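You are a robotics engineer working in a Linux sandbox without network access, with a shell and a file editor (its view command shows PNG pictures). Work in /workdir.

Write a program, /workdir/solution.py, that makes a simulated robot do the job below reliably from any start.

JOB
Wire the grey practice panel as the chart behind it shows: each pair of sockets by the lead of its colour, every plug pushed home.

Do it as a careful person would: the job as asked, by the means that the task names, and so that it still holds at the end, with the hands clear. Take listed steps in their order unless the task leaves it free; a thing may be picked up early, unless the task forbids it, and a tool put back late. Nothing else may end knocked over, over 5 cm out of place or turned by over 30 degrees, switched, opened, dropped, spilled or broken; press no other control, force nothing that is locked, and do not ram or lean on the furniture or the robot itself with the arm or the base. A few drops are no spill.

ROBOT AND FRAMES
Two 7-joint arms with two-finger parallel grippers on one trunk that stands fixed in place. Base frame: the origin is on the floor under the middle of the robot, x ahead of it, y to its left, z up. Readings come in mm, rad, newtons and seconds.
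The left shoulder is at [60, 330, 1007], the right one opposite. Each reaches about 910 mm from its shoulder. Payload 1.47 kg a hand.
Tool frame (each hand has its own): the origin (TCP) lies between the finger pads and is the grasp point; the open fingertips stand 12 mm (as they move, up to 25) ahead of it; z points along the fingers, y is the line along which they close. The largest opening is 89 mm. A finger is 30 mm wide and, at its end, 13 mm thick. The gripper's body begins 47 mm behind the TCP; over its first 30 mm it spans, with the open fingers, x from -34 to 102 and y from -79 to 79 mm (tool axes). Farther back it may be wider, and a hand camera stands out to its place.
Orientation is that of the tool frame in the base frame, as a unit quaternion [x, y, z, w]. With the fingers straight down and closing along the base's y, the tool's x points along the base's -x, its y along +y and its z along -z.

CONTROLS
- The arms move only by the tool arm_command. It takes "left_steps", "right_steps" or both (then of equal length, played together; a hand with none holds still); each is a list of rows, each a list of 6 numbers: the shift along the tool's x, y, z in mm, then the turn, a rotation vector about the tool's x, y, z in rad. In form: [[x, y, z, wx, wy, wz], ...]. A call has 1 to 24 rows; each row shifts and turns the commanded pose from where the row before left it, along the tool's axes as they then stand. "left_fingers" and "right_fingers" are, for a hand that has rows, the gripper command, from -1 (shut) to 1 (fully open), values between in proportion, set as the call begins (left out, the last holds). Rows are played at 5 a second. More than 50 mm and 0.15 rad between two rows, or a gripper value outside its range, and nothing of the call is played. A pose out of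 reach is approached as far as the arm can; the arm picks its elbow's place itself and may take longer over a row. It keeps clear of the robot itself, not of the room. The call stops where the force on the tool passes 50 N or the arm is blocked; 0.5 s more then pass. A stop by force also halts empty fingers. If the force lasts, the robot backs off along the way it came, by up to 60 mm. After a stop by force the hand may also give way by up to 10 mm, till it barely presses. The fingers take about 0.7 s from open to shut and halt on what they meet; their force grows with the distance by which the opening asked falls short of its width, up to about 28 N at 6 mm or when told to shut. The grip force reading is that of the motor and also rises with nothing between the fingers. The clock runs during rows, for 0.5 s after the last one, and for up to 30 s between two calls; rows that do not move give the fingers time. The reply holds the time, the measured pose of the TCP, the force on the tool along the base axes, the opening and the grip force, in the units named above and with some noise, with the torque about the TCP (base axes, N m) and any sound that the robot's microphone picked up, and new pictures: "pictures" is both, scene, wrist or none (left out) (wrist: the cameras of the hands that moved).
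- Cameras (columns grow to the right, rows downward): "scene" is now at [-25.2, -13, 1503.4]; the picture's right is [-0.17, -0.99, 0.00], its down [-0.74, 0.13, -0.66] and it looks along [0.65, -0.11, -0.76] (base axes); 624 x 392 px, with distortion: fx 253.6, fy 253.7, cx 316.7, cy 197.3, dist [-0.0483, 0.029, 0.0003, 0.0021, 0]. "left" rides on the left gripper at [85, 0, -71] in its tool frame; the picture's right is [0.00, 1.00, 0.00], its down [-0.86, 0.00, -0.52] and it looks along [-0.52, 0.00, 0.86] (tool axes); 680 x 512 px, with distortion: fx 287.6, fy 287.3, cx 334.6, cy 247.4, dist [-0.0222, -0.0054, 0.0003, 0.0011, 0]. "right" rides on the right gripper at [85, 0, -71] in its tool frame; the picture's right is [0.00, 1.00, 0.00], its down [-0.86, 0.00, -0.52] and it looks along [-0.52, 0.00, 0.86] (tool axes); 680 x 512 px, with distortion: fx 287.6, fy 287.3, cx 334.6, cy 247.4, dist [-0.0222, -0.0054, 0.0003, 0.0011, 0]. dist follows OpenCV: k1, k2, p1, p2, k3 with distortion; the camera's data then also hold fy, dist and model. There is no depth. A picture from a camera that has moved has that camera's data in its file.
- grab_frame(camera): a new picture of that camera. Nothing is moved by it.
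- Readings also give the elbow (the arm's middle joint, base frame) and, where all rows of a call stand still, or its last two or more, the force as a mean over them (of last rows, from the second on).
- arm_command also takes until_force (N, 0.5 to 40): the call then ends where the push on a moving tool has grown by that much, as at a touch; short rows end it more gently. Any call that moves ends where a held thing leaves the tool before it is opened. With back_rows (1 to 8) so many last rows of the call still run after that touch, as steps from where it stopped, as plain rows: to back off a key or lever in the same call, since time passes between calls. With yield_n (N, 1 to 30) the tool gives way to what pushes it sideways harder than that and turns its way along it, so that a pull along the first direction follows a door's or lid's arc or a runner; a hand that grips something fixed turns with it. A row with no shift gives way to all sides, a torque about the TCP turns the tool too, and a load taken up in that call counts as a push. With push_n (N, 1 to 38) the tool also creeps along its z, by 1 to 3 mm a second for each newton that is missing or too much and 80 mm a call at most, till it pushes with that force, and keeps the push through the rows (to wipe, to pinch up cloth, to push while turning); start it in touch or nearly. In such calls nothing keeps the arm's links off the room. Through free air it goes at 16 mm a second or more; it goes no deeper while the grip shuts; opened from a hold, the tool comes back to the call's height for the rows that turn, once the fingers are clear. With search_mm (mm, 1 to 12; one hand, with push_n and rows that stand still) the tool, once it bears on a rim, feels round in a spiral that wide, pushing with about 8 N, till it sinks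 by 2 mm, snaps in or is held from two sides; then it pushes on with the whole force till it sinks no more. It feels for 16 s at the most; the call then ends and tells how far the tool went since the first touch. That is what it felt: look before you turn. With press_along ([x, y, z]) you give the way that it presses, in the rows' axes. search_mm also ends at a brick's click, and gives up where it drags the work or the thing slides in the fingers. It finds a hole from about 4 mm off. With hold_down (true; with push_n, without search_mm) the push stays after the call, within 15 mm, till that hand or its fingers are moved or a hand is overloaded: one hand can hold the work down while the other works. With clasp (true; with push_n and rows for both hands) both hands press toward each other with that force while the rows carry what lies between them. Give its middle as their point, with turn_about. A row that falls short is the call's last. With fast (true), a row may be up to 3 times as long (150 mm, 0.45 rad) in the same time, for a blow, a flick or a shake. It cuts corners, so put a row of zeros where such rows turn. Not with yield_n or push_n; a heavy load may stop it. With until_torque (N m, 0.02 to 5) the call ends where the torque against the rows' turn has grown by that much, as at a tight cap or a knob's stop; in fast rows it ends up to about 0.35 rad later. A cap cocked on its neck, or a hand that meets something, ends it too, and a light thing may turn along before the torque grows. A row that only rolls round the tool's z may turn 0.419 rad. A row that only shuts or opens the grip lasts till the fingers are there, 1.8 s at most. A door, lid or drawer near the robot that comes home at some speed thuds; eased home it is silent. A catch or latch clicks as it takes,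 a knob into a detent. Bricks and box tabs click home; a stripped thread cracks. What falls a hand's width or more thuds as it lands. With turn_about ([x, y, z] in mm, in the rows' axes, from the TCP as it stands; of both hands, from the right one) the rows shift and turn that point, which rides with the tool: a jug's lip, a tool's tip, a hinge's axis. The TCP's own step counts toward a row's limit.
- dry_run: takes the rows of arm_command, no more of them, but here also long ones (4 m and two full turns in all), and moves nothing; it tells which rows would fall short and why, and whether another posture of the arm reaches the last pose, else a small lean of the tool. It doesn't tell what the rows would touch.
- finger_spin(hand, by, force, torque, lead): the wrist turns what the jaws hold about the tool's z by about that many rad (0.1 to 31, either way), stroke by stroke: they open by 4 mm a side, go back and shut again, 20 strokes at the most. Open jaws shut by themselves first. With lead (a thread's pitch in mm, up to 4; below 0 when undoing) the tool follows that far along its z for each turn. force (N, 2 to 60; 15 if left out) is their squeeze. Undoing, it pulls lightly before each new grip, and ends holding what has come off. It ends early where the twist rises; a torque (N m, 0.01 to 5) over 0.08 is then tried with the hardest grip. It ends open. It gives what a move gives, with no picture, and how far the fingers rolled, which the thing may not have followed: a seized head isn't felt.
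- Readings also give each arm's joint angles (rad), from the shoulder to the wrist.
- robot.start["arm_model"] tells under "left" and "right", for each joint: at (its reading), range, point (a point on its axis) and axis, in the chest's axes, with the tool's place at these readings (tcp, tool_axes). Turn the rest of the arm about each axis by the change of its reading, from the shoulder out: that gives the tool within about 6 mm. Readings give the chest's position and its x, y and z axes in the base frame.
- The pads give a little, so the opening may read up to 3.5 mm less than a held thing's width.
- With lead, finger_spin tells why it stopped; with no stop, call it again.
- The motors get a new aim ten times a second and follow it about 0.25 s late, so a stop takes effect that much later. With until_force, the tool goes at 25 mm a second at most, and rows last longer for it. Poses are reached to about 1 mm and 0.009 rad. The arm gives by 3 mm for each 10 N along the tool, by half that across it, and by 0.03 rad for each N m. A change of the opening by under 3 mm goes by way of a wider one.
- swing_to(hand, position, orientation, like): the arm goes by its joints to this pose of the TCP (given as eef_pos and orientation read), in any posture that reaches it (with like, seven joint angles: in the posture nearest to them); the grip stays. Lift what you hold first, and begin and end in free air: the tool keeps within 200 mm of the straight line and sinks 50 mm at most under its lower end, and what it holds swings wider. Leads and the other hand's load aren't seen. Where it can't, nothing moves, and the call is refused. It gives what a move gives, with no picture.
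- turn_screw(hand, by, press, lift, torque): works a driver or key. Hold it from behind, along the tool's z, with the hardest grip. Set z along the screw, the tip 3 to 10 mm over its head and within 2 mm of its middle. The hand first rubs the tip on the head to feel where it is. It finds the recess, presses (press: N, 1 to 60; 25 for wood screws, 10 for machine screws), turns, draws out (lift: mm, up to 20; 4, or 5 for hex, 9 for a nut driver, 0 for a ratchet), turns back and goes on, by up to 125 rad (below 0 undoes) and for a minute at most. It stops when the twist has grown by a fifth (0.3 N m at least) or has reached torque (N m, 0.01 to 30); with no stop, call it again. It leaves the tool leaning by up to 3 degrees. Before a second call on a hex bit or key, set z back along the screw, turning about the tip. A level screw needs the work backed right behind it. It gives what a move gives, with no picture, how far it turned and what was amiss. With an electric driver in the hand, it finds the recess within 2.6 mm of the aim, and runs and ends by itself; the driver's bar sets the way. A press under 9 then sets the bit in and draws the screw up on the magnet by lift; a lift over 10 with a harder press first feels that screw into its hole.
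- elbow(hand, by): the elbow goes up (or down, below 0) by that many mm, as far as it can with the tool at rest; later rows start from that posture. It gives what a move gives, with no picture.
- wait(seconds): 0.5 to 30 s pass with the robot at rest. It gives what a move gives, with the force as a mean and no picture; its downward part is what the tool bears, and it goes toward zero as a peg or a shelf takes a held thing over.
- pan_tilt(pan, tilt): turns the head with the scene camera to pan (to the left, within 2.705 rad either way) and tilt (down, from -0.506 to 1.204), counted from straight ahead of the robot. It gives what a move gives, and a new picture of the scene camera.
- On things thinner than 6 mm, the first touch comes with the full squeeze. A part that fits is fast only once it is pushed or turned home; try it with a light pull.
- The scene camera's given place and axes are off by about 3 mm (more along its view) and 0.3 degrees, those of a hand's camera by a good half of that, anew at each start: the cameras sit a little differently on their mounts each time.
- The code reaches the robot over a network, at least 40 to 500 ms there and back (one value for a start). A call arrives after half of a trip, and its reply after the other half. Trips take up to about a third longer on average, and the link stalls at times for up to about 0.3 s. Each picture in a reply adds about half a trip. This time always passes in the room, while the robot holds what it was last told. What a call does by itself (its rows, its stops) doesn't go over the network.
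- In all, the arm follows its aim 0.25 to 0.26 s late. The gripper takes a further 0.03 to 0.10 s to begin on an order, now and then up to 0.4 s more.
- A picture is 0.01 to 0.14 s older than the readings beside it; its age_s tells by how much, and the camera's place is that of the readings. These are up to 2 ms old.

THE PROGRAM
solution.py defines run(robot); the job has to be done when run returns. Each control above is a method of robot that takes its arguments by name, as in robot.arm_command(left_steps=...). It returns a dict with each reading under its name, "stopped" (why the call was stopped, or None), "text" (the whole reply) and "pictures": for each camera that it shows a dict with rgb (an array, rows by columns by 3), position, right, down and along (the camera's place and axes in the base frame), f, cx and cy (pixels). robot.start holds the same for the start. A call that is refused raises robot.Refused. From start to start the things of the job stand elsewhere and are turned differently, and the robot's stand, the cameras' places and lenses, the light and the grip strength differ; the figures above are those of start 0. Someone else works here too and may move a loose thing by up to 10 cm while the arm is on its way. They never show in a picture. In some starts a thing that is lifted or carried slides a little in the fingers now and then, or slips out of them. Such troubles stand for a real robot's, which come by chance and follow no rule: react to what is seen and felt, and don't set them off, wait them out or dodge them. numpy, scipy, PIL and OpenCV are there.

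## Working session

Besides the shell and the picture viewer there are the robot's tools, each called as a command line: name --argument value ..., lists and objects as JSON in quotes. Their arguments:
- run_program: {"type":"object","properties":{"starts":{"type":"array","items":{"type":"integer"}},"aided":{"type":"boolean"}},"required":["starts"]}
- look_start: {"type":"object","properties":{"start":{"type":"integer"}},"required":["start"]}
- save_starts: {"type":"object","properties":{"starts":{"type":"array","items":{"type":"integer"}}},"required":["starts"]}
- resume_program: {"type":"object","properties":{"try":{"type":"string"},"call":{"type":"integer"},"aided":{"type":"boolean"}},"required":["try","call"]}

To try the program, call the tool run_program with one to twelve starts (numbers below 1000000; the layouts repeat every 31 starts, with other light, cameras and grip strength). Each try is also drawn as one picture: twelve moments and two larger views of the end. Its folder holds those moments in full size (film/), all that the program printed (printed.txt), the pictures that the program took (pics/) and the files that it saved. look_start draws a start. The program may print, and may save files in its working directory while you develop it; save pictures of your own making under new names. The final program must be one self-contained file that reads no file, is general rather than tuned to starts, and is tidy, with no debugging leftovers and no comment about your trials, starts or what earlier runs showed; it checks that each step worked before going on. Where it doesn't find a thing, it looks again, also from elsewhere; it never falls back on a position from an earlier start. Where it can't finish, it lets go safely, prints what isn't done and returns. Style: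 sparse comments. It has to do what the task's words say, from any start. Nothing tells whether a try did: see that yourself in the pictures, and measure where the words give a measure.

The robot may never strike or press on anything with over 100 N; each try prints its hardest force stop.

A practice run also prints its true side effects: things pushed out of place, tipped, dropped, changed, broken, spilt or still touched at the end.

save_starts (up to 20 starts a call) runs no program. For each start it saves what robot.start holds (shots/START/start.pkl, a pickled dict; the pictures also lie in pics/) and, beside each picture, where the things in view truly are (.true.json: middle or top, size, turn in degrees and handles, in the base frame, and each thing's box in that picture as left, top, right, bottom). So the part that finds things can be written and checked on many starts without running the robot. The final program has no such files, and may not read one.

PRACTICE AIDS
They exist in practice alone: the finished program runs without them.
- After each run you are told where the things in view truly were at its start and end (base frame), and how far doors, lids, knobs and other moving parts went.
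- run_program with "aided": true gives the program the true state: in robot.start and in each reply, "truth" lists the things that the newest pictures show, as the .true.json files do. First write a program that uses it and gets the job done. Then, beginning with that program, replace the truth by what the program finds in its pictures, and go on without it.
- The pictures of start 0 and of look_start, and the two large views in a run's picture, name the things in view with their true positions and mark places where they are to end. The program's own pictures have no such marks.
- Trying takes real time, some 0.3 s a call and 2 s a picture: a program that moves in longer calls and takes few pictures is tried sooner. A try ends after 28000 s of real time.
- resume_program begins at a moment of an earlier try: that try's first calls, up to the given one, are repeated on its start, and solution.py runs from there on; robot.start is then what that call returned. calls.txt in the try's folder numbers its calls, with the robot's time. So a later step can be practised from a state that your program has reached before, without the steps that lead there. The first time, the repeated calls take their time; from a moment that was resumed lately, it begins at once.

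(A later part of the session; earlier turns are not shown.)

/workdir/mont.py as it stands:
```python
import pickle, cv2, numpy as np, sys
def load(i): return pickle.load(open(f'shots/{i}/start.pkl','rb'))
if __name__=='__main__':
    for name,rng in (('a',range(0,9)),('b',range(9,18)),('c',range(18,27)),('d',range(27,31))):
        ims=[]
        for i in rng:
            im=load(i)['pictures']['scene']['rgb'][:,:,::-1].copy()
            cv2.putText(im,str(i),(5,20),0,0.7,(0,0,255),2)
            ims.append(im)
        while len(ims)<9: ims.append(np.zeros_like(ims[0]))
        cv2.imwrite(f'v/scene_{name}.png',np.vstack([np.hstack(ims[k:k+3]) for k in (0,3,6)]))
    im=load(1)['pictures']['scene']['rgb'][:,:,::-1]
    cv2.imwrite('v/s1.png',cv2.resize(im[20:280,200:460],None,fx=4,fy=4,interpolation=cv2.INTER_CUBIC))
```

View /workdir/v/s1.png

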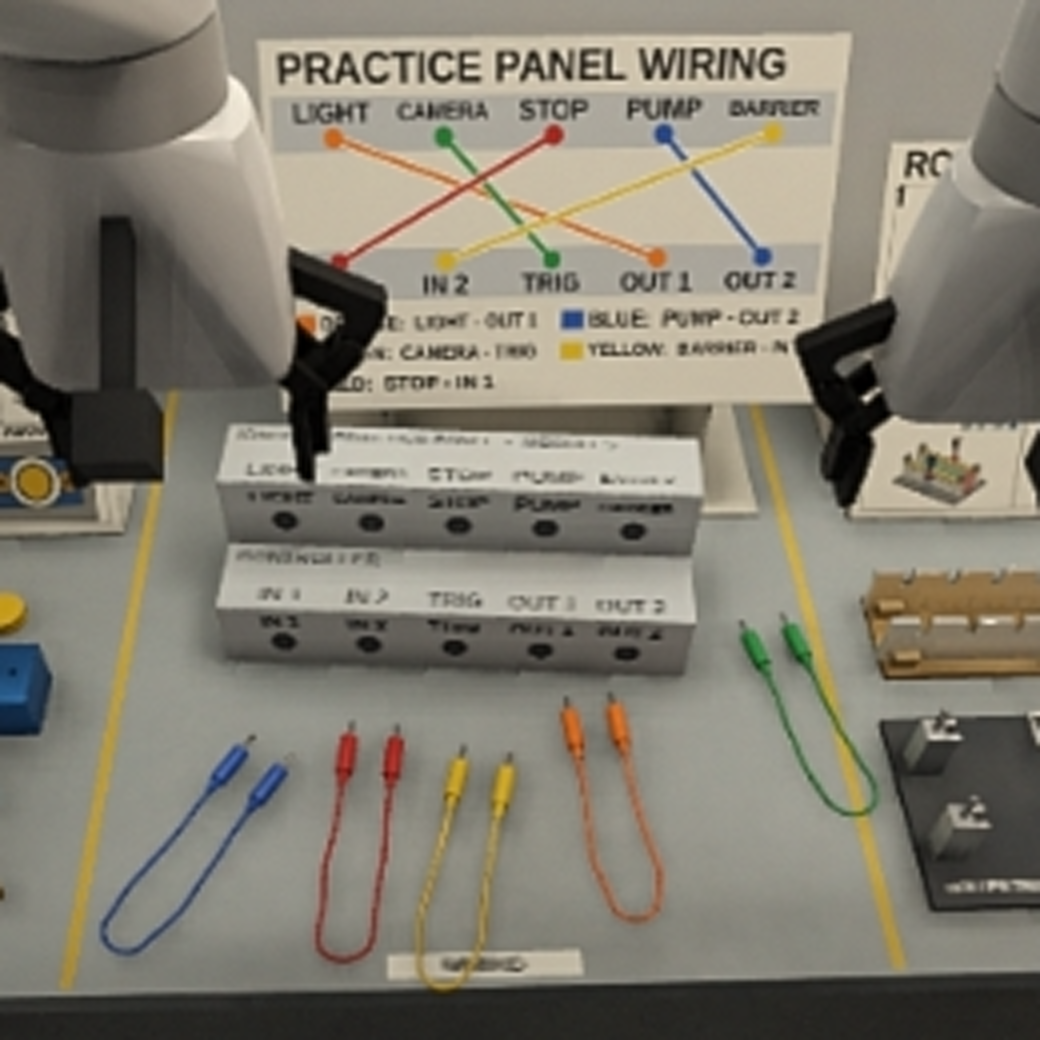

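View /workdir/v/scene_a.png

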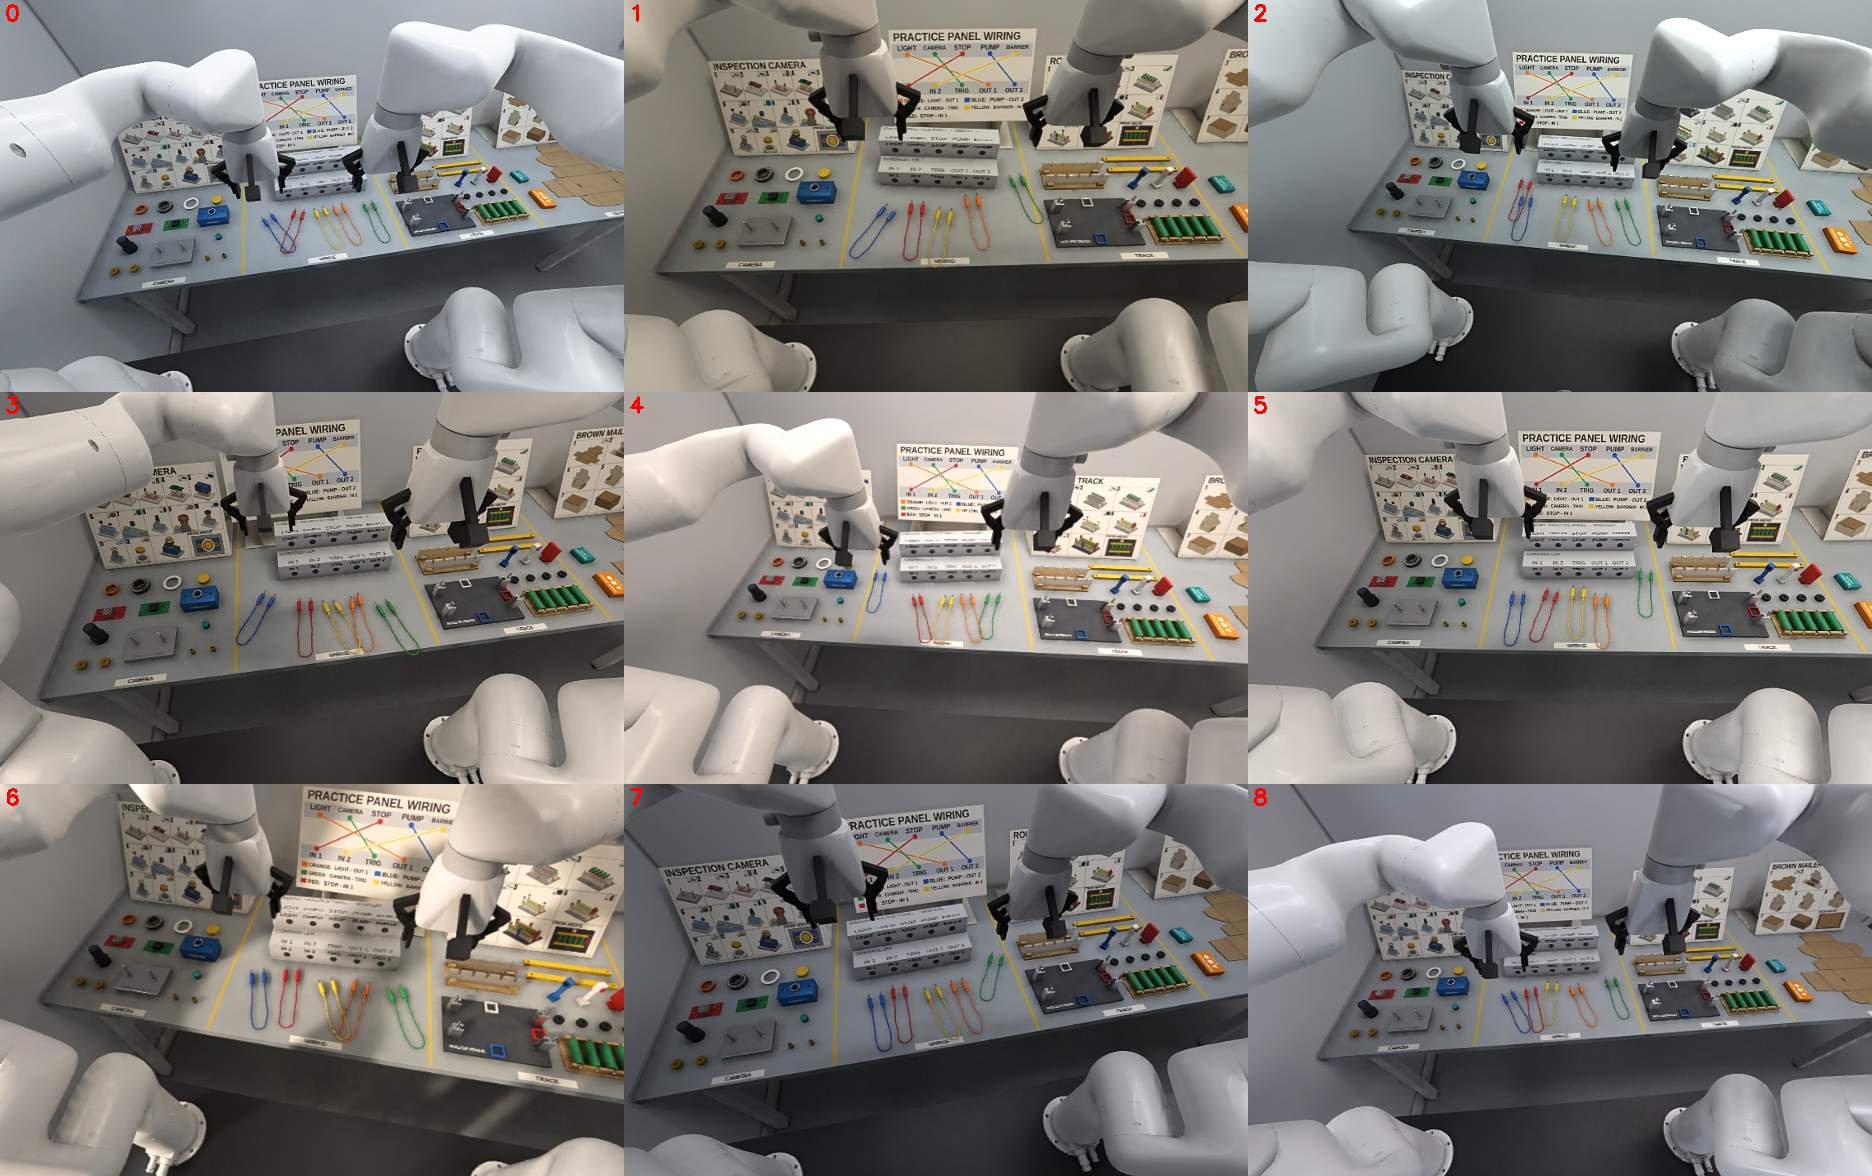

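View /workdir/v/scene_b.png

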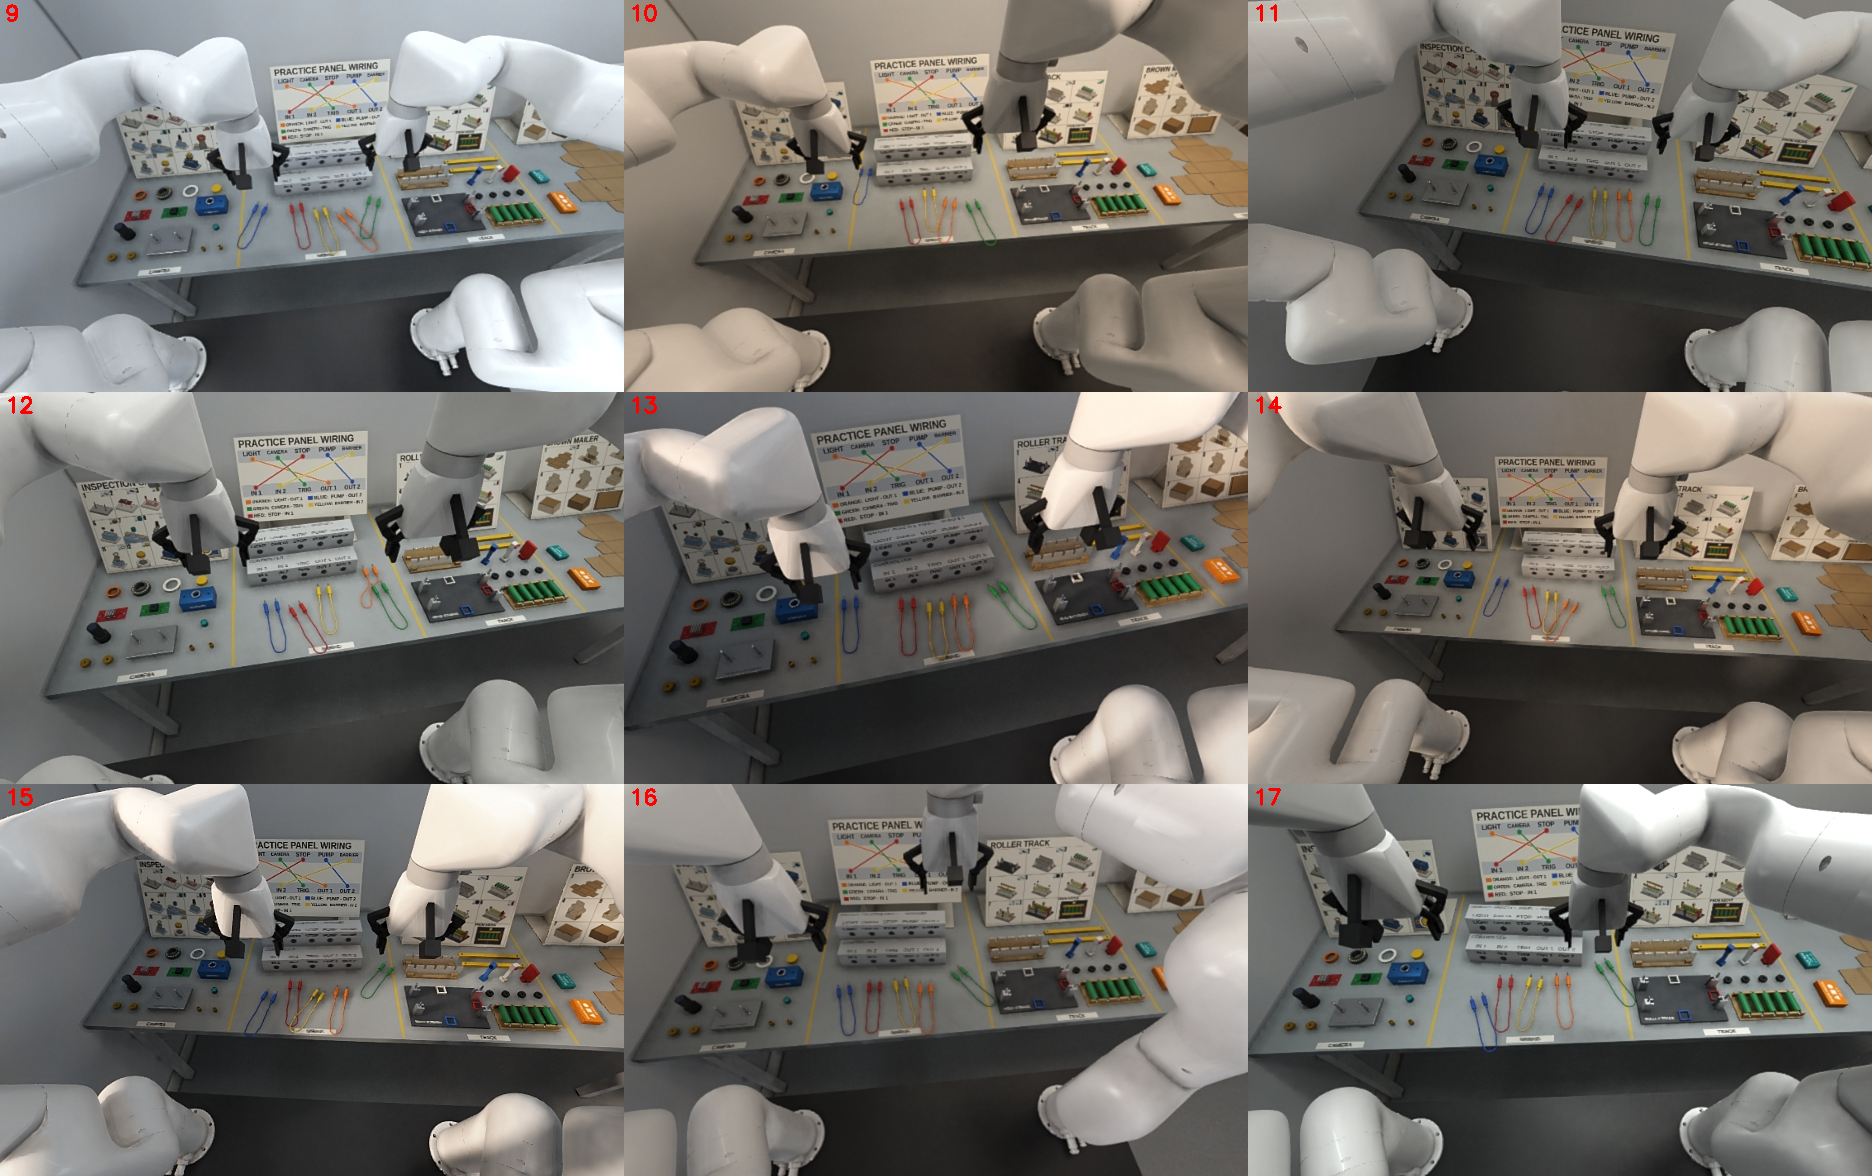

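View /workdir/v/scene_c.png

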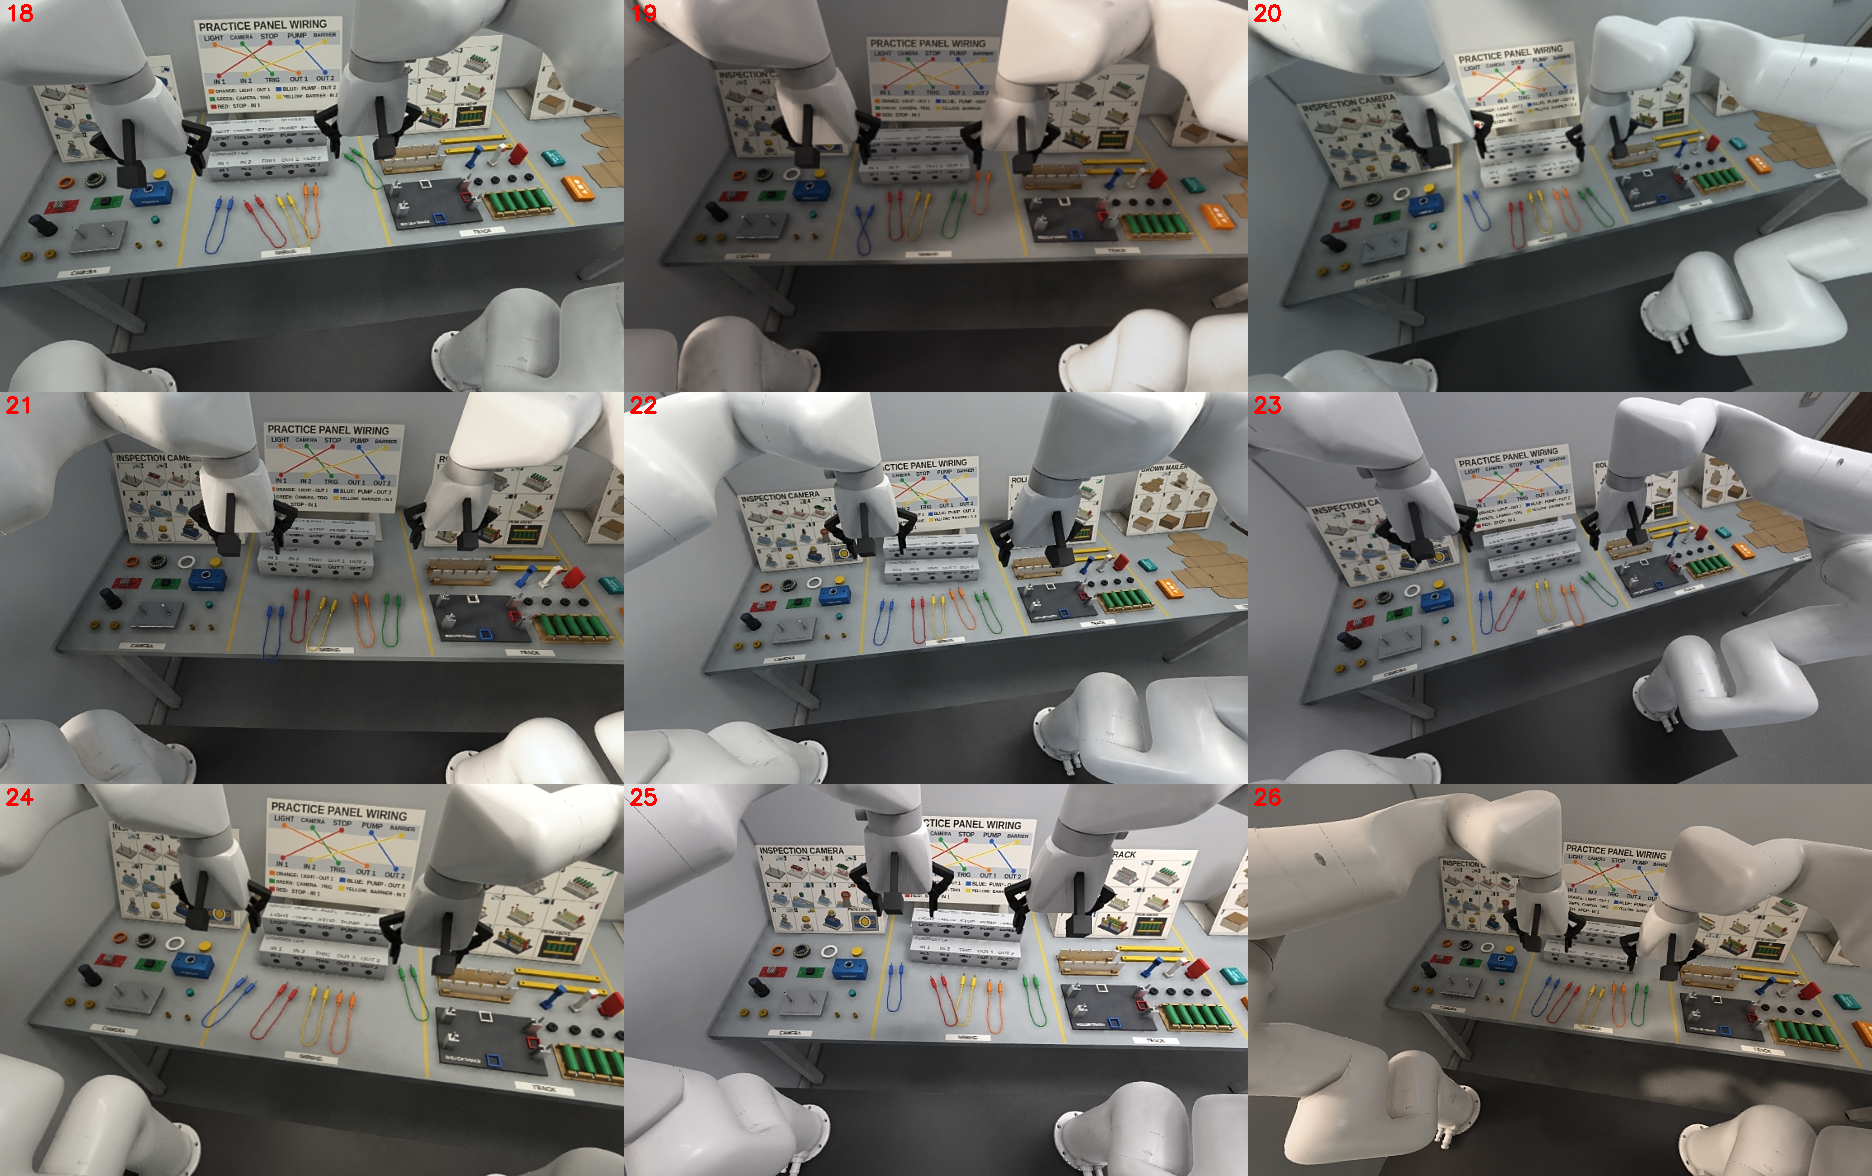

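```bash
cd /workdir; python3 -c "
import json,glob
names=set()
for i in range(31):
    T={}
    for c in ('scene','left','right'):
        for t in json.load(open(f'shots/{i}/pics/000_{c}.true.json'))['things']:
            names.add(t['name']); T[(t['name'],tuple(t['centre']))]=t
    print(i,' '.join(f\"{t['name'][:2]}({t['centre'][0]:.0f},{t['centre'][1]:.0f},{t['centre'][2]:.0f};{t['yaw']:.0f})\" for t in T.values() if 'plug' in t['name']))
print(names)
"
```

```text
0 bl(545,76,746;-64) bl(562,45,747;-62) re(567,-32,746;-112) re(555,-63,746;-112) ye(551,-116,746;-78) ye(559,-150,746;-78) or(556,-189,746;-80) or(562,-224,746;-80) gr(552,-305,746;-87) gr(554,-340,746;-87)
1 bl(482,159,746;-121) bl(464,129,746;-121) re(489,74,746;-96) re(486,39,746;-96) ye(465,-8,746;-102) ye(458,-42,746;-102) or(508,-95,746;-85) or(511,-130,746;-85) gr(582,-247,746;-78) gr(590,-281,746;-78)
2 bl(480,214,746;-91) bl(480,178,746;-88) re(561,231,746;-92) re(555,196,746;-94) ye(498,54,746;-97) ye(493,19,746;-97) or(483,-38,746;-73) or(493,-72,746;-73) gr(495,-137,746;-76) gr(503,-171,746;-76)
3 bl(533,79,746;-120) bl(516,49,746;-120) re(489,-32,746;-97) re(484,-67,746;-97) ye(470,-110,746;-77) ye(468,-145,746;-70) or(473,-190,746;-94) or(482,-215,746;-90) gr(440,-266,746;-75) gr(449,-300,746;-75)
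4 bl(630,291,746;-89) bl(630,256,746;-89) re(523,133,746;-72) re(529,110,746;-73) ye(527,34,746;-105) ye(530,4,746;-99) or(535,-34,746;-81) or(538,-68,746;-80) gr(545,-120,746;-107) gr(549,-158,746;-108)
5 bl(477,182,746;-92) bl(476,147,746;-92) re(494,76,746;-105) re(485,42,746;-105) ye(501,-10,746;-94) ye(498,-45,746;-94) or(472,-81,746;-92) or(471,-116,746;-92) gr(577,-237,746;-99) gr(571,-272,746;-99)
6 bl(478,287,746;-72) bl(488,254,746;-72) re(507,198,746;-83) re(511,163,746;-83) ye(479,91,746;-66) ye(493,59,746;-68) or(500,3,746;-98) or(494,-31,746;-97) gr(490,-96,746;-69) gr(503,-128,746;-69)
7 bl(480,104,746;-84) bl(483,69,746;-84) re(500,34,746;-90) re(501,-1,746;-90) ye(475,-66,746;-78) ye(482,-100,746;-78) or(486,-147,746;-84) or(490,-182,746;-84) gr(577,-288,746;-119) gr(560,-319,746;-119)
8 bl(532,168,746;-65) bl(547,137,746;-65) re(550,90,746;-83) re(555,55,746;-83) ye(577,11,746;-99) ye(571,-23,746;-99) or(547,-78,746;-75) or(556,-112,746;-75) gr(575,-215,746;-85) gr(578,-250,746;-85)
9 bl(526,156,746;-112) bl(513,124,746;-112) re(510,27,746;-83) re(514,-8,746;-83) ye(479,-58,746;-81) ye(484,-93,746;-81) or(451,-142,746;-62) or(468,-173,747;-62) gr(517,-260,746;-117) gr(502,-291,746;-116)
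10 bl(699,246,746;-96) bl(695,212,746;-96) re(518,82,746;-80) re(524,48,746;-80) ye(562,-2,746;-89) ye(563,-37,746;-89) or(515,-75,746;-105) or(507,-109,746;-105) gr(487,-158,746;-77) gr(494,-192,746;-77)
11 bl(478,169,746;-97) bl(474,134,746;-97) re(460,70,746;-110) re(448,37,746;-110) ye(490,-8,746;-88) ye(492,-43,746;-88) or(497,-88,746;-86) or(499,-123,746;-86) gr(494,-180,746;-100) gr(488,-215,746;-100)
12 bl(536,53,746;-84) bl(539,18,746;-84) re(508,-27,746;-71) re(519,-60,746;-71) ye(575,-120,746;-93) ye(573,-155,746;-93) or(632,-292,746;-87) or(634,-327,746;-87) gr(550,-302,746;-81) gr(555,-337,746;-81)
13 bl(596,135,746;-92) bl(594,100,746;-92) re(561,-26,746;-97) re(557,-61,746;-97) ye(531,-102,746;-98) ye(527,-137,746;-98) or(540,-177,746;-99) or(535,-211,746;-99) gr(551,-297,746;-72) gr(562,-330,746;-72)
14 bl(604,310,746;-98) bl(599,275,746;-98) re(556,195,746;-73) re(567,161,746;-73) ye(548,105,747;-87) ye(544,72,747;-87) or(510,32,747;-112) or(495,0,746;-117) gr(576,-108,746;-75) gr(584,-142,746;-75)
15 bl(498,209,746;-106) bl(489,175,746;-106) re(547,126,746;-87) re(547,90,746;-92) ye(513,33,746;-118) ye(501,11,746;-116) or(525,-40,746;-99) or(519,-74,746;-99) gr(648,-213,746;-126) gr(627,-241,746;-126)
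16 bl(477,276,746;-79) bl(484,242,746;-79) re(488,178,746;-91) re(488,143,746;-91) ye(487,91,746;-82) ye(492,56,746;-82) or(466,11,746;-93) or(465,-24,746;-93) gr(505,-109,746;-56) gr(524,-138,746;-56)
17 bl(434,248,746;-70) bl(446,215,746;-70) re(508,176,746;-90) re(508,141,746;-90) ye(506,85,746;-102) ye(499,51,746;-102) or(507,0,746;-89) or(508,-35,746;-89) gr(550,-135,746;-66) gr(565,-166,746;-66)
18 bl(547,214,746;-100) bl(541,179,746;-100) re(525,127,746;-62) re(541,96,746;-62) ye(533,35,746;-69) ye(535,4,746;-72) or(566,-43,746;-92) or(563,-74,746;-97) gr(687,-196,746;-53) gr(708,-223,746;-53)
19 bl(521,251,747;110) bl(522,209,746;78) re(578,157,746;-84) re(583,122,746;-86) ye(578,63,746;-104) ye(569,29,746;-104) or(667,-142,746;-101) or(660,-177,746;-101) gr(580,-54,746;-107) gr(569,-87,746;-107)
20 bl(603,179,746;-73) bl(613,145,746;-73) re(525,25,746;-95) re(522,-10,746;-95) ye(553,-50,746;-86) ye(555,-85,746;-86) or(537,-142,746;-85) or(540,-177,746;-85) gr(512,-230,746;-75) gr(522,-264,746;-75)
21 bl(492,155,746;-90) bl(492,120,746;-90) re(555,81,746;-92) re(554,46,746;-92) ye(526,-4,746;-108) ye(515,-37,746;-108) or(539,-100,746;-87) or(540,-135,746;-87) gr(544,-197,746;-101) gr(537,-231,746;-101)
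22 bl(542,138,746;-100) bl(536,103,746;-100) re(535,26,746;-92) re(534,-9,746;-92) ye(539,-51,746;-96) ye(535,-86,746;-96) or(558,-123,746;-80) or(564,-158,746;-80) gr(531,-215,746;-83) gr(536,-249,746;-83)
23 bl(577,109,746;-95) bl(574,74,746;-95) re(559,-14,746;-126) re(539,-42,746;-126) ye(561,-105,746;-96) ye(558,-139,746;-96) or(512,-195,746;-93) or(510,-230,746;-93) gr(536,-290,746;-72) gr(547,-324,746;-72)
24 bl(516,309,746;-117) bl(500,278,746;-117) re(509,188,746;-110) re(497,155,746;-110) ye(512,100,746;-94) ye(509,65,746;-94) or(501,27,746;-94) or(499,-8,746;-94) gr(616,-140,746;-76) gr(624,-174,746;-76)
25 bl(558,179,746;-87) bl(560,144,746;-87) re(507,35,746;-70) re(516,1,746;-73) ye(518,-62,746;-99) ye(512,-97,746;-101) or(496,-147,746;-95) or(493,-182,746;-95) gr(519,-265,746;-88) gr(520,-300,746;-88)
26 bl(545,163,746;-103) bl(537,129,746;-103) re(529,82,746;-112) re(517,49,746;-112) ye(527,-9,746;-105) ye(518,-43,746;-105) or(549,-86,746;-88) or(550,-121,746;-88) gr(562,-172,746;-99) gr(557,-207,746;-99)
27 bl(524,126,746;-71) bl(535,93,746;-71) re(486,-22,746;-67) re(499,-55,746;-67) ye(491,-101,746;-79) ye(497,-135,746;-79) or(455,-182,746;-95) or(452,-217,746;-95) gr(578,-342,746;-89) gr(578,-377,746;-89)
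28 bl(562,97,746;-108) bl(551,64,746;-108) re(538,-32,746;-80) re(544,-66,746;-82) ye(560,-108,746;-96) ye(554,-142,746;-97) or(558,-197,746;-96) or(554,-231,746;-96) gr(601,-281,746;-71) gr(612,-314,746;-71)
29 bl(541,138,746;-87) bl(543,103,746;-87) re(512,39,746;-77) re(503,15,746;-74) ye(521,-47,746;111) ye(521,-84,747;83) or(554,-125,746;-89) or(555,-160,746;-89) gr(594,-266,746;-92) gr(593,-301,746;-92)
30 bl(556,186,746;-111) bl(544,153,746;-110) re(535,80,746;-94) re(533,46,746;-94) ye(535,-7,746;-76) ye(544,-41,746;-76) or(541,-80,746;-84) or(544,-115,746;-84) gr(528,-178,746;-109) gr(517,-211,746;-109)
{'blue plug', 'orange plug', 'red plug', 'track bed', 'green lead', 'practice panel', 'yellow plug', 'green plug', 'orange lead', 'brass spacer', 'red lead', 'blue lead', 'yellow lead'}
```

```bash
cd /workdir; python3 -c "
import json,glob
for i in range(31):
    for c in ('scene','left','right'):
        for t in json.load(open(f'shots/{i}/pics/000_{c}.true.json'))['things']:
            if t['name'] in('practice panel','track bed'): print(i,c,t)
" | cut -c1-900 | head -40
python3 -c "
from mont import *
for i in range(31):
    s=load(i)
    print(i,s['left_eef_pos'],s['right_eef_pos'],[ (c,p['rgb'].shape[:2],round(p['f'])) for c,p in s['pictures'].items()], s['text'].split('\n')[-1], s['text'].split('\n')[-3])
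im=load(19)['pictures']['left']['rgb'][:,:,::-1]
im2=load(29)['pictures']['right']['rgb'][:,:,::-1]
cv2.imwrite('v/a.png',np.hstack([im,im2]))
"
```

```text
1 scene {'name': 'track bed', 'centre': [428.0, -455.0, 779.0], 'size': [250.0, 160.0, 78.0], 'yaw': -90.0, 'tilt': 0, 'foot_top_z': [740.0, 818.0], 'box': [419, 196, 524, 248]}
1 left {'name': 'track bed', 'centre': [428.0, -455.0, 779.0], 'size': [250.0, 160.0, 78.0], 'yaw': -90.0, 'tilt': 0, 'foot_top_z': [740.0, 818.0], 'box': [-34, 121, 100, 218]}
1 right {'name': 'track bed', 'centre': [428.0, -455.0, 779.0], 'size': [250.0, 160.0, 78.0], 'yaw': -90.0, 'tilt': 0, 'foot_top_z': [740.0, 818.0], 'box': [74, 105, 280, 216]}
2 scene {'name': 'practice panel', 'centre': [637.0, -11.0, 807.0], 'size': [360.0, 130.0, 134.0], 'yaw': -89.0, 'tilt': 0, 'foot_top_z': [740.0, 874.0], 'box': [289, 134, 388, 189]}
2 left {'name': 'practice panel', 'centre': [637.0, -11.0, 807.0], 'size': [360.0, 130.0, 134.0], 'yaw': -89.0, 'tilt': 0, 'foot_top_z': [740.0, 874.0], 'box': [117, 259, 328, 363]}
2 right {'name': 'practice panel', 'centre': [637.0, -11.0, 807.0], 'size': [360.0, 130.0, 134.0], 'yaw': -89.0, 'tilt': 0, 'foot_top_z': [740.0, 874.0], 'box': [285, 264, 529, 382]}
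3 scene {'name': 'practice panel', 'centre': [657.0, -163.0, 807.0], 'size': [360.0, 130.0, 134.0], 'yaw': -91.0, 'tilt': 0, 'foot_top_z': [740.0, 874.0], 'box': [274, 121, 394, 188]}
3 left {'name': 'practice panel', 'centre': [657.0, -163.0, 807.0], 'size': [360.0, 130.0, 134.0], 'yaw': -91.0, 'tilt': 0, 'foot_top_z': [740.0, 874.0], 'box': [41, 219, 332, 352]}
3 right {'name': 'practice panel', 'centre': [657.0, -163.0, 807.0], 'size': [360.0, 130.0, 134.0], 'yaw': -91.0, 'tilt': 0, 'foot_top_z': [740.0, 874.0], 'box': [278, 273, 462, 367]}
7 scene {'name': 'track bed', 'centre': [428.0, -505.0, 779.0], 'size': [250.0, 160.0, 78.0], 'yaw': -90.0, 'tilt': 0, 'foot_top_z': [740.0, 818.0], 'box': [401, 171, 500, 230]}
7 left {'name': 'track bed', 'centre': [428.0, -505.0, 779.0], 'size': [250.0, 160.0, 78.0], 'yaw': -90.0, 'tilt': 0, 'foot_top_z': [740.0, 818.0], 'box': [-34, 116, 91, 213]}
7 right {'name': 'track bed', 'centre': [428.0, -505.0, 779.0], 'size': [250.0, 160.0, 78.0], 'yaw': -90.0, 'tilt': 0, 'foot_top_z': [740.0, 818.0], 'box': [32, 122, 259, 236]}
11 scene {'name': 'practice panel', 'centre': [626.0, 14.0, 807.0], 'size': [360.0, 130.0, 134.0], 'yaw': -89.0, 'tilt': 0, 'foot_top_z': [740.0, 874.0], 'box': [290, 121, 404, 182]}
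11 left {'name': 'practice panel', 'centre': [626.0, 14.0, 807.0], 'size': [360.0, 130.0, 134.0], 'yaw': -89.0, 'tilt': 0, 'foot_top_z': [740.0, 874.0], 'box': [144, 257, 386, 371]}
11 right {'name': 'practice panel', 'centre': [626.0, 14.0, 807.0], 'size': [360.0, 130.0, 134.0], 'yaw': -89.0, 'tilt': 0, 'foot_top_z': [740.0, 874.0], 'box': [347, 243, 627, 374]}
16 scene {'name': 'practice panel', 'centre': [634.0, 92.0, 807.0], 'size': [360.0, 130.0, 134.0], 'yaw': -94.0, 'tilt': 0, 'foot_top_z': [740.0, 874.0], 'box': [211, 126, 322, 183]}
16 left {'name': 'practice panel', 'centre': [634.0, 92.0, 807.0], 'size': [360.0, 130.0, 134.0], 'yaw': -94.0, 'tilt': 0, 'foot_top_z': [740.0, 874.0], 'box': [154, 262, 364, 371]}
16 right {'name': 'practice panel', 'centre': [634.0, 92.0, 807.0], 'size': [360.0, 130.0, 134.0], 'yaw': -94.0, 'tilt': 0, 'foot_top_z': [740.0, 874.0], 'box': [323, 198, 561, 317]}
17 scene {'name': 'practice panel', 'centre': [642.0, 94.0, 807.0], 'size': [360.0, 130.0, 134.0], 'yaw': -95.0, 'tilt': 0, 'foot_top_z': [740.0, 874.0], 'box': [216, 120, 335, 182]}
17 left {'name': 'practice panel', 'centre': [642.0, 94.0, 807.0], 'size': [360.0, 130.0, 134.0], 'yaw': -95.0, 'tilt': 0, 'foot_top_z': [740.0, 874.0], 'box': [159, 260, 359, 366]}
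17 right {'name': 'practice panel', 'centre': [642.0, 94.0, 807.0], 'size': [360.0, 130.0, 134.0], 'yaw': -95.0, 'tilt': 0, 'foot_top_z': [740.0, 874.0], 'box': [325, 261, 577, 396]}
20 scene {'name': 'practice panel', 'centre': [686.0, -75.0, 807.0], 'size': [360.0, 130.0, 134.0], 'yaw': -93.0, 'tilt': 0, 'foot_top_z': [740.0, 874.0], 'box': [228, 126, 332, 188]}
20 left {'name': 'practice panel', 'centre': [686.0, -75.0, 807.0], 'size': [360.0, 130.0, 134.0], 'yaw': -93.0, 'tilt': 0, 'foot_top_z': [740.0, 874.0], 'box': [140, 258, 348, 364]}
20 right {'name': 'practice panel', 'centre': [686.0, -75.0, 807.0], 'size': [360.0, 130.0, 134.0], 'yaw': -93.0, 'tilt': 0, 'foot_top_z': [740.0, 874.0], 'box': [314, 277, 558, 401]}
21 scene {'name': 'track bed', 'centre': [478.0, -455.0, 779.0], 'size': [250.0, 160.0, 78.0], 'yaw': -90.0, 'tilt': 0, 'foot_top_z': [740.0, 818.0], 'box': [429, 200, 534, 251]}
21 left {'name': 'track bed', 'centre': [478.0, -455.0, 779.0], 'size': [250.0, 160.0, 78.0], 'yaw': -90.0, 'tilt': 0, 'foot_top_z': [740.0, 818.0], 'box': [-35, 160, 95, 248]}
21 right {'name': 'track bed', 'centre': [478.0, -455.0, 779.0], 'size': [250.0, 160.0, 78.0], 'yaw': -90.0, 'tilt': 0, 'foot_top_z': [740.0, 818.0], 'box': [50, 111, 274, 227]}
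0 [388.9, 44.1, 1083.4] [329.5, -211.5, 1123.0] [('scene', (392, 624), 254), ('right', (512, 680), 288), ('left', (512, 680), 288)] head pan, tilt: [-0.168, 0.857] chest position: [0.1, -0.2, 1007.1]
1 [377.1, 105.9, 1143.1] [396.8, -237.8, 1104.2] [('scene', (392, 624), 304), ('right', (512, 680), 288), ('left', (512, 680), 288)] head pan, tilt: [-0.028, 0.932] chest position: [-0.1, -0.0, 1007.0]
2 [345.2, 185.0, 1140.9] [373.0, -118.5, 1080.1] [('scene', (392, 624), 250), ('right', (512, 680), 288), ('left', (512, 680), 288)] head pan, tilt: [0.101, 0.944] chest position: [-0.2, 0.2, 1007.0]
3 [491.5, 20.8, 1059.1] [310.8, -238.8, 1160.4] [('scene', (392, 624), 304), ('right', (512, 680), 288), ('left', (512, 680), 288)] head pan, tilt: [-0.145, 0.915] chest position: [-0.1, 0.0, 1006.9]
4 [412.3, 210.4, 1060.5] [371.0, -124.9, 1155.5] [('scene', (392, 624), 271), ('right', (512, 680), 288), ('left', (512, 680), 288)] head pan, tilt: [0.061, 0.888] chest position: [-0.0, 0.0, 1006.8]
5 [370.5, 126.3, 1132.5] [335.0, -203.1, 1146.5] [('scene', (392, 624), 285), ('right', (512, 680), 288), ('left', (512, 680), 288)] head pan, tilt: [0.012, 0.946] chest position: [-0.0, 0.1, 1007.0]
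6 [409.2, 216.3, 1077.9] [372.9, -119.6, 1085.6] [('scene', (392, 624), 335), ('right', (512, 680), 288), ('left', (512, 680), 288)] head pan, tilt: [0.18, 0.944] chest position: [0.1, -0.0, 1007.2]
7 [383.8, 77.3, 1157.5] [381.0, -262.1, 1067.0] [('scene', (392, 624), 306), ('right', (512, 680), 288), ('left', (512, 680), 288)] head pan, tilt: [-0.187, 0.934] chest position: [-0.1, -0.1, 1006.9]
8 [377.8, 102.9, 1080.9] [340.6, -192.8, 1152.9] [('scene', (392, 624), 256), ('right', (512, 680), 288), ('left', (512, 680), 288)] head pan, tilt: [-0.082, 0.88] chest position: [-0.0, -0.1, 1007.0]
9 [380.3, 93.2, 1067.5] [400.6, -231.6, 1055.8] [('scene', (392, 624), 256), ('right', (512, 680), 288), ('left', (512, 680), 288)] head pan, tilt: [-0.106, 0.916] chest position: [-0.2, -0.1, 1007.2]
10 [418.0, 199.0, 1067.4] [353.6, -168.1, 1154.3] [('scene', (392, 624), 254), ('right', (512, 680), 288), ('left', (512, 680), 288)] head pan, tilt: [-0.091, 0.915] chest position: [-0.1, -0.0, 1007.1]
11 [373.3, 117.9, 1091.4] [424.7, -184.0, 1054.1] [('scene', (392, 624), 276), ('right', (512, 680), 288), ('left', (512, 680), 288)] head pan, tilt: [0.15, 0.981] chest position: [0.0, 0.1, 1007.0]
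12 [378.3, 101.6, 1120.2] [306.8, -243.7, 1160.4] [('scene', (392, 624), 299), ('right', (512, 680), 288), ('left', (512, 680), 288)] head pan, tilt: [-0.171, 0.89] chest position: [0.3, 0.1, 1007.1]
13 [379.3, 97.2, 1069.2] [346.0, -307.0, 1121.8] [('scene', (392, 624), 334), ('right', (512, 680), 288), ('left', (512, 680), 288)] head pan, tilt: [-0.213, 0.876] chest position: [0.1, -0.0, 1007.0]
14 [373.3, 273.8, 1149.3] [375.2, -112.6, 1142.5] [('scene', (392, 624), 249), ('right', (512, 680), 288), ('left', (512, 680), 288)] head pan, tilt: [0.058, 0.894] chest position: [-0.0, 0.1, 1007.3]
15 [362.2, 149.2, 1113.4] [359.3, -155.6, 1129.4] [('scene', (392, 624), 266), ('right', (512, 680), 288), ('left', (512, 680), 288)] head pan, tilt: [0.04, 0.899] chest position: [0.2, 0.0, 1006.9]
16 [322.8, 221.7, 1138.0] [457.3, -72.3, 1142.9] [('scene', (392, 624), 276), ('right', (512, 680), 288), ('left', (512, 680), 288)] head pan, tilt: [-0.103, 0.965] chest position: [-0.0, -0.1, 1006.9]
17 [314.8, 232.2, 1164.1] [384.0, -77.5, 1059.6] [('scene', (392, 624), 302), ('right', (512, 680), 288), ('left', (512, 680), 288)] head pan, tilt: [-0.044, 0.955] chest position: [0.1, 0.1, 1006.9]
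18 [342.6, 189.6, 1118.3] [366.9, -136.9, 1106.1] [('scene', (392, 624), 318), ('right', (512, 680), 288), ('left', (512, 680), 288)] head pan, tilt: [-0.115, 0.922] chest position: [0.1, 0.1, 1007.1]
19 [351.7, 172.4, 1144.3] [370.7, -126.6, 1107.1] [('scene', (392, 624), 296), ('right', (512, 680), 288), ('left', (512, 680), 288)] head pan, tilt: [-0.017, 0.897] chest position: [-0.0, 0.2, 1007.0]
20 [382.2, 85.4, 1144.9] [403.1, -227.3, 1059.3] [('scene', (392, 624), 261), ('right', (512, 680), 288), ('left', (512, 680), 288)] head pan, tilt: [-0.262, 0.925] chest position: [-0.1, -0.1, 1007.0]
21 [370.4, 127.4, 1129.2] [444.1, -234.1, 1074.3] [('scene', (392, 624), 309), ('right', (512, 680), 288), ('left', (512, 680), 288)] head pan, tilt: [0.023, 0.899] chest position: [-0.1, -0.1, 1007.0]
22 [384.9, 72.2, 1150.7] [320.1, -225.6, 1153.3] [('scene', (392, 624), 254), ('right', (512, 680), 288), ('left', (512, 680), 288)] head pan, tilt: [-0.127, 0.89] chest position: [-0.0, -0.0, 1007.0]
23 [379.5, 96.8, 1163.9] [370.8, -276.8, 1095.6] [('scene', (392, 624), 248), ('right', (512, 680), 288), ('left', (512, 680), 288)] head pan, tilt: [-0.314, 0.916] chest position: [-0.1, 0.1, 1007.0]
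24 [398.6, 235.3, 1088.5] [375.0, -112.7, 1073.3] [('scene', (392, 624), 335), ('right', (512, 680), 288), ('left', (512, 680), 288)] head pan, tilt: [0.147, 0.915] chest position: [0.1, 0.0, 1006.9]
25 [384.8, 72.6, 1155.7] [348.3, -179.0, 1152.6] [('scene', (392, 624), 283), ('right', (512, 680), 288), ('left', (512, 680), 288)] head pan, tilt: [0.026, 0.949] chest position: [-0.1, -0.1, 1006.9]
26 [373.9, 116.3, 1108.5] [369.5, -129.3, 1074.8] [('scene', (392, 624), 249), ('right', (512, 680), 288), ('left', (512, 680), 288)] head pan, tilt: [0.152, 0.913] chest position: [0.1, -0.1, 1007.1]
27 [381.4, 88.5, 1108.2] [322.6, -221.9, 1151.0] [('scene', (392, 624), 309), ('right', (512, 680), 288), ('left', (512, 680), 288)] head pan, tilt: [-0.12, 0.939] chest position: [-0.1, 0.0, 1007.0]
28 [389.4, 40.6, 1081.9] [355.5, -295.9, 1107.7] [('scene', (392, 624), 294), ('right', (512, 680), 288), ('left', (512, 680), 288)] head pan, tilt: [-0.115, 0.876] chest position: [-0.1, 0.1, 1007.1]
29 [374.2, 115.4, 1152.6] [389.5, -250.0, 1096.2] [('scene', (392, 624), 252), ('right', (512, 680), 288), ('left', (512, 680), 288)] head pan, tilt: [-0.223, 0.934] chest position: [0.0, -0.0, 1007.0]
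30 [374.0, 116.1, 1108.8] [444.8, -205.9, 1128.7] [('scene', (392, 624), 259), ('right', (512, 680), 288), ('left', (512, 680), 288)] head pan, tilt: [-0.091, 0.902] chest position: [-0.1, -0.0, 1007.0]
```

View /workdir/v/a.png

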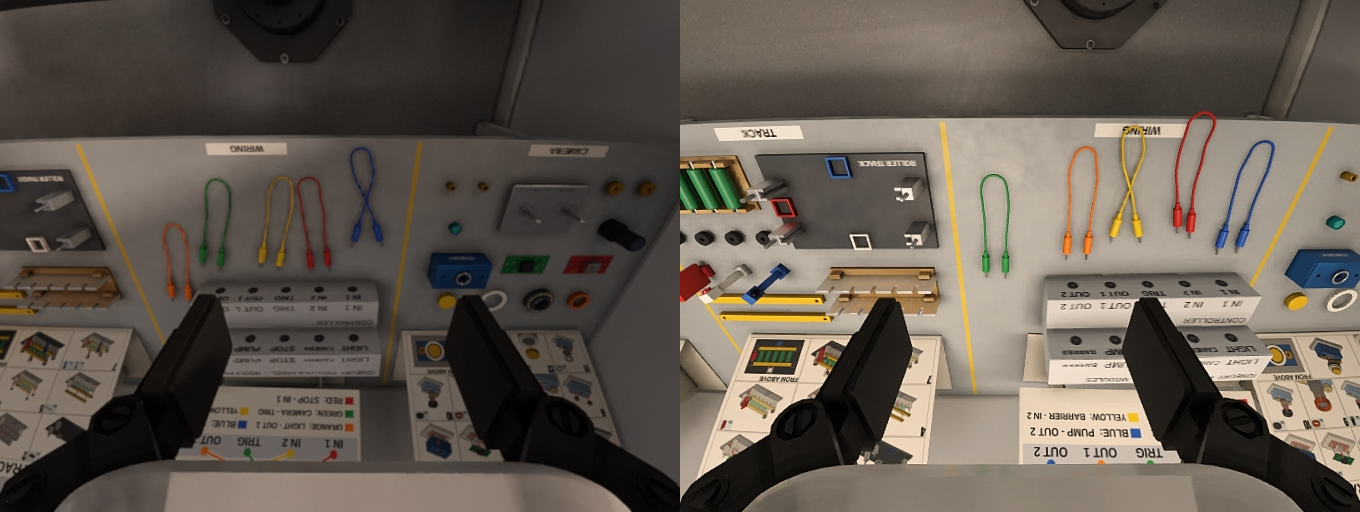

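```bash
cd /workdir; cat > lib0.py <<'E'
import numpy as np, cv2, pickle
from scipy.spatial.transform import Rotation as Rot
DOWN=np.array([[-1.,0,0],[0,1,0],[0,0,-1]])
def tool(yaw=0,pitch=0,roll=0):
    return Rot.from_euler('z',yaw,degrees=True).as_matrix()@Rot.from_euler('y',-pitch,degrees=True).as_matrix()@Rot.from_euler('x',roll,degrees=True).as_matrix()@DOWN
class Bot:
    def __init__(s,robot):
        s.r=robot; s.last=robot.start; s.log=[]
    def pose(s,h):
        return np.array(s.last[h+'_eef_pos'],float),Rot.from_quat(s.last[h+'_orientation']).as_matrix()
    def rows(s,h,p,R,step=40,turn=0.12):
        p0,R0=s.pose(h); p=np.array(p,float)
        w=Rot.from_matrix(R0.T@R).as_rotvec()
        n=int(max(1,np.ceil(np.linalg.norm(p-p0)/step),np.ceil(np.linalg.norm(w)/turn)))
        out=[]
        for i in range(n):
            Ri=R0@Rot.from_rotvec(w*i/n).as_matrix()
            out.append([float(v) for v in np.r_[Ri.T@(p-p0)/n,w/n]])
        return out
    def call(s,name,**k):
        r=getattr(s.r,name)(**k)
        if 'left_eef_pos' in r: s.last=r
        s.log.append((name,k,r))
        return r
    def move(s,h,p,R,fingers=None,step=40,still=0,**k):
        rows=s.rows(h,p,R,step)+[[0]*6]*still
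        while rows:
            a={h+'_steps':rows[:24]}; rows=rows[24:]
            if fingers is not None: a[h+'_fingers']=fingers
            r=s.call('arm_command',**a,**(k if not rows else {}))
        pp,RR=s.pose(h)
        print('move',h,np.round(p,1),'err',np.round(pp-p,1),np.round(Rot.from_matrix(RR@R.T).as_rotvec(),3),r['stopped'],'F',r[h+'_ft_force'],'w',r[h+'_grip_width'],'t',r['time_s'])
        return r
    def save(s,n='log.pkl'):
        pickle.dump(s.log,open(n,'wb'))
E
cat > e1.py <<'E'
def run(robot):
    b=Bot(robot)
    print(robot.start.get('truth'))
    b.move('left',[350,380,1050],tool())
    b.move('right',[350,-380,1050],tool())
    r=b.call('pan_tilt',pan=0.0,tilt=0.75); print(r['text'])
    r=b.move('right',[520,-11,980],tool(),pictures='wrist'); print(r['text'])
    b.move('right',[500,-11,900],tool(0,15),fingers=-0.3,pictures='wrist')
    b.move('right',[520,-11,860],tool(0,30),pictures='wrist')
    b.move('right',[520,-111,860],tool(0,30),pictures='wrist')
    b.move('right',[520,89,860],tool(0,30),pictures='wrist')
    b.move('right',[540,-11,950],tool(0,45),pictures='wrist')
    b.move('right',[500,-11,850],tool(0,0),pictures='wrist')
    b.move('right',[493,-72,800],tool(17,0),pictures='wrist')
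    b.move('right',[530,-11,800],tool(0,0),fingers=-0.75,pictures='both')
    b.save()
E
cat lib0.py e1.py > solution.py
```

```text
(no output)
```

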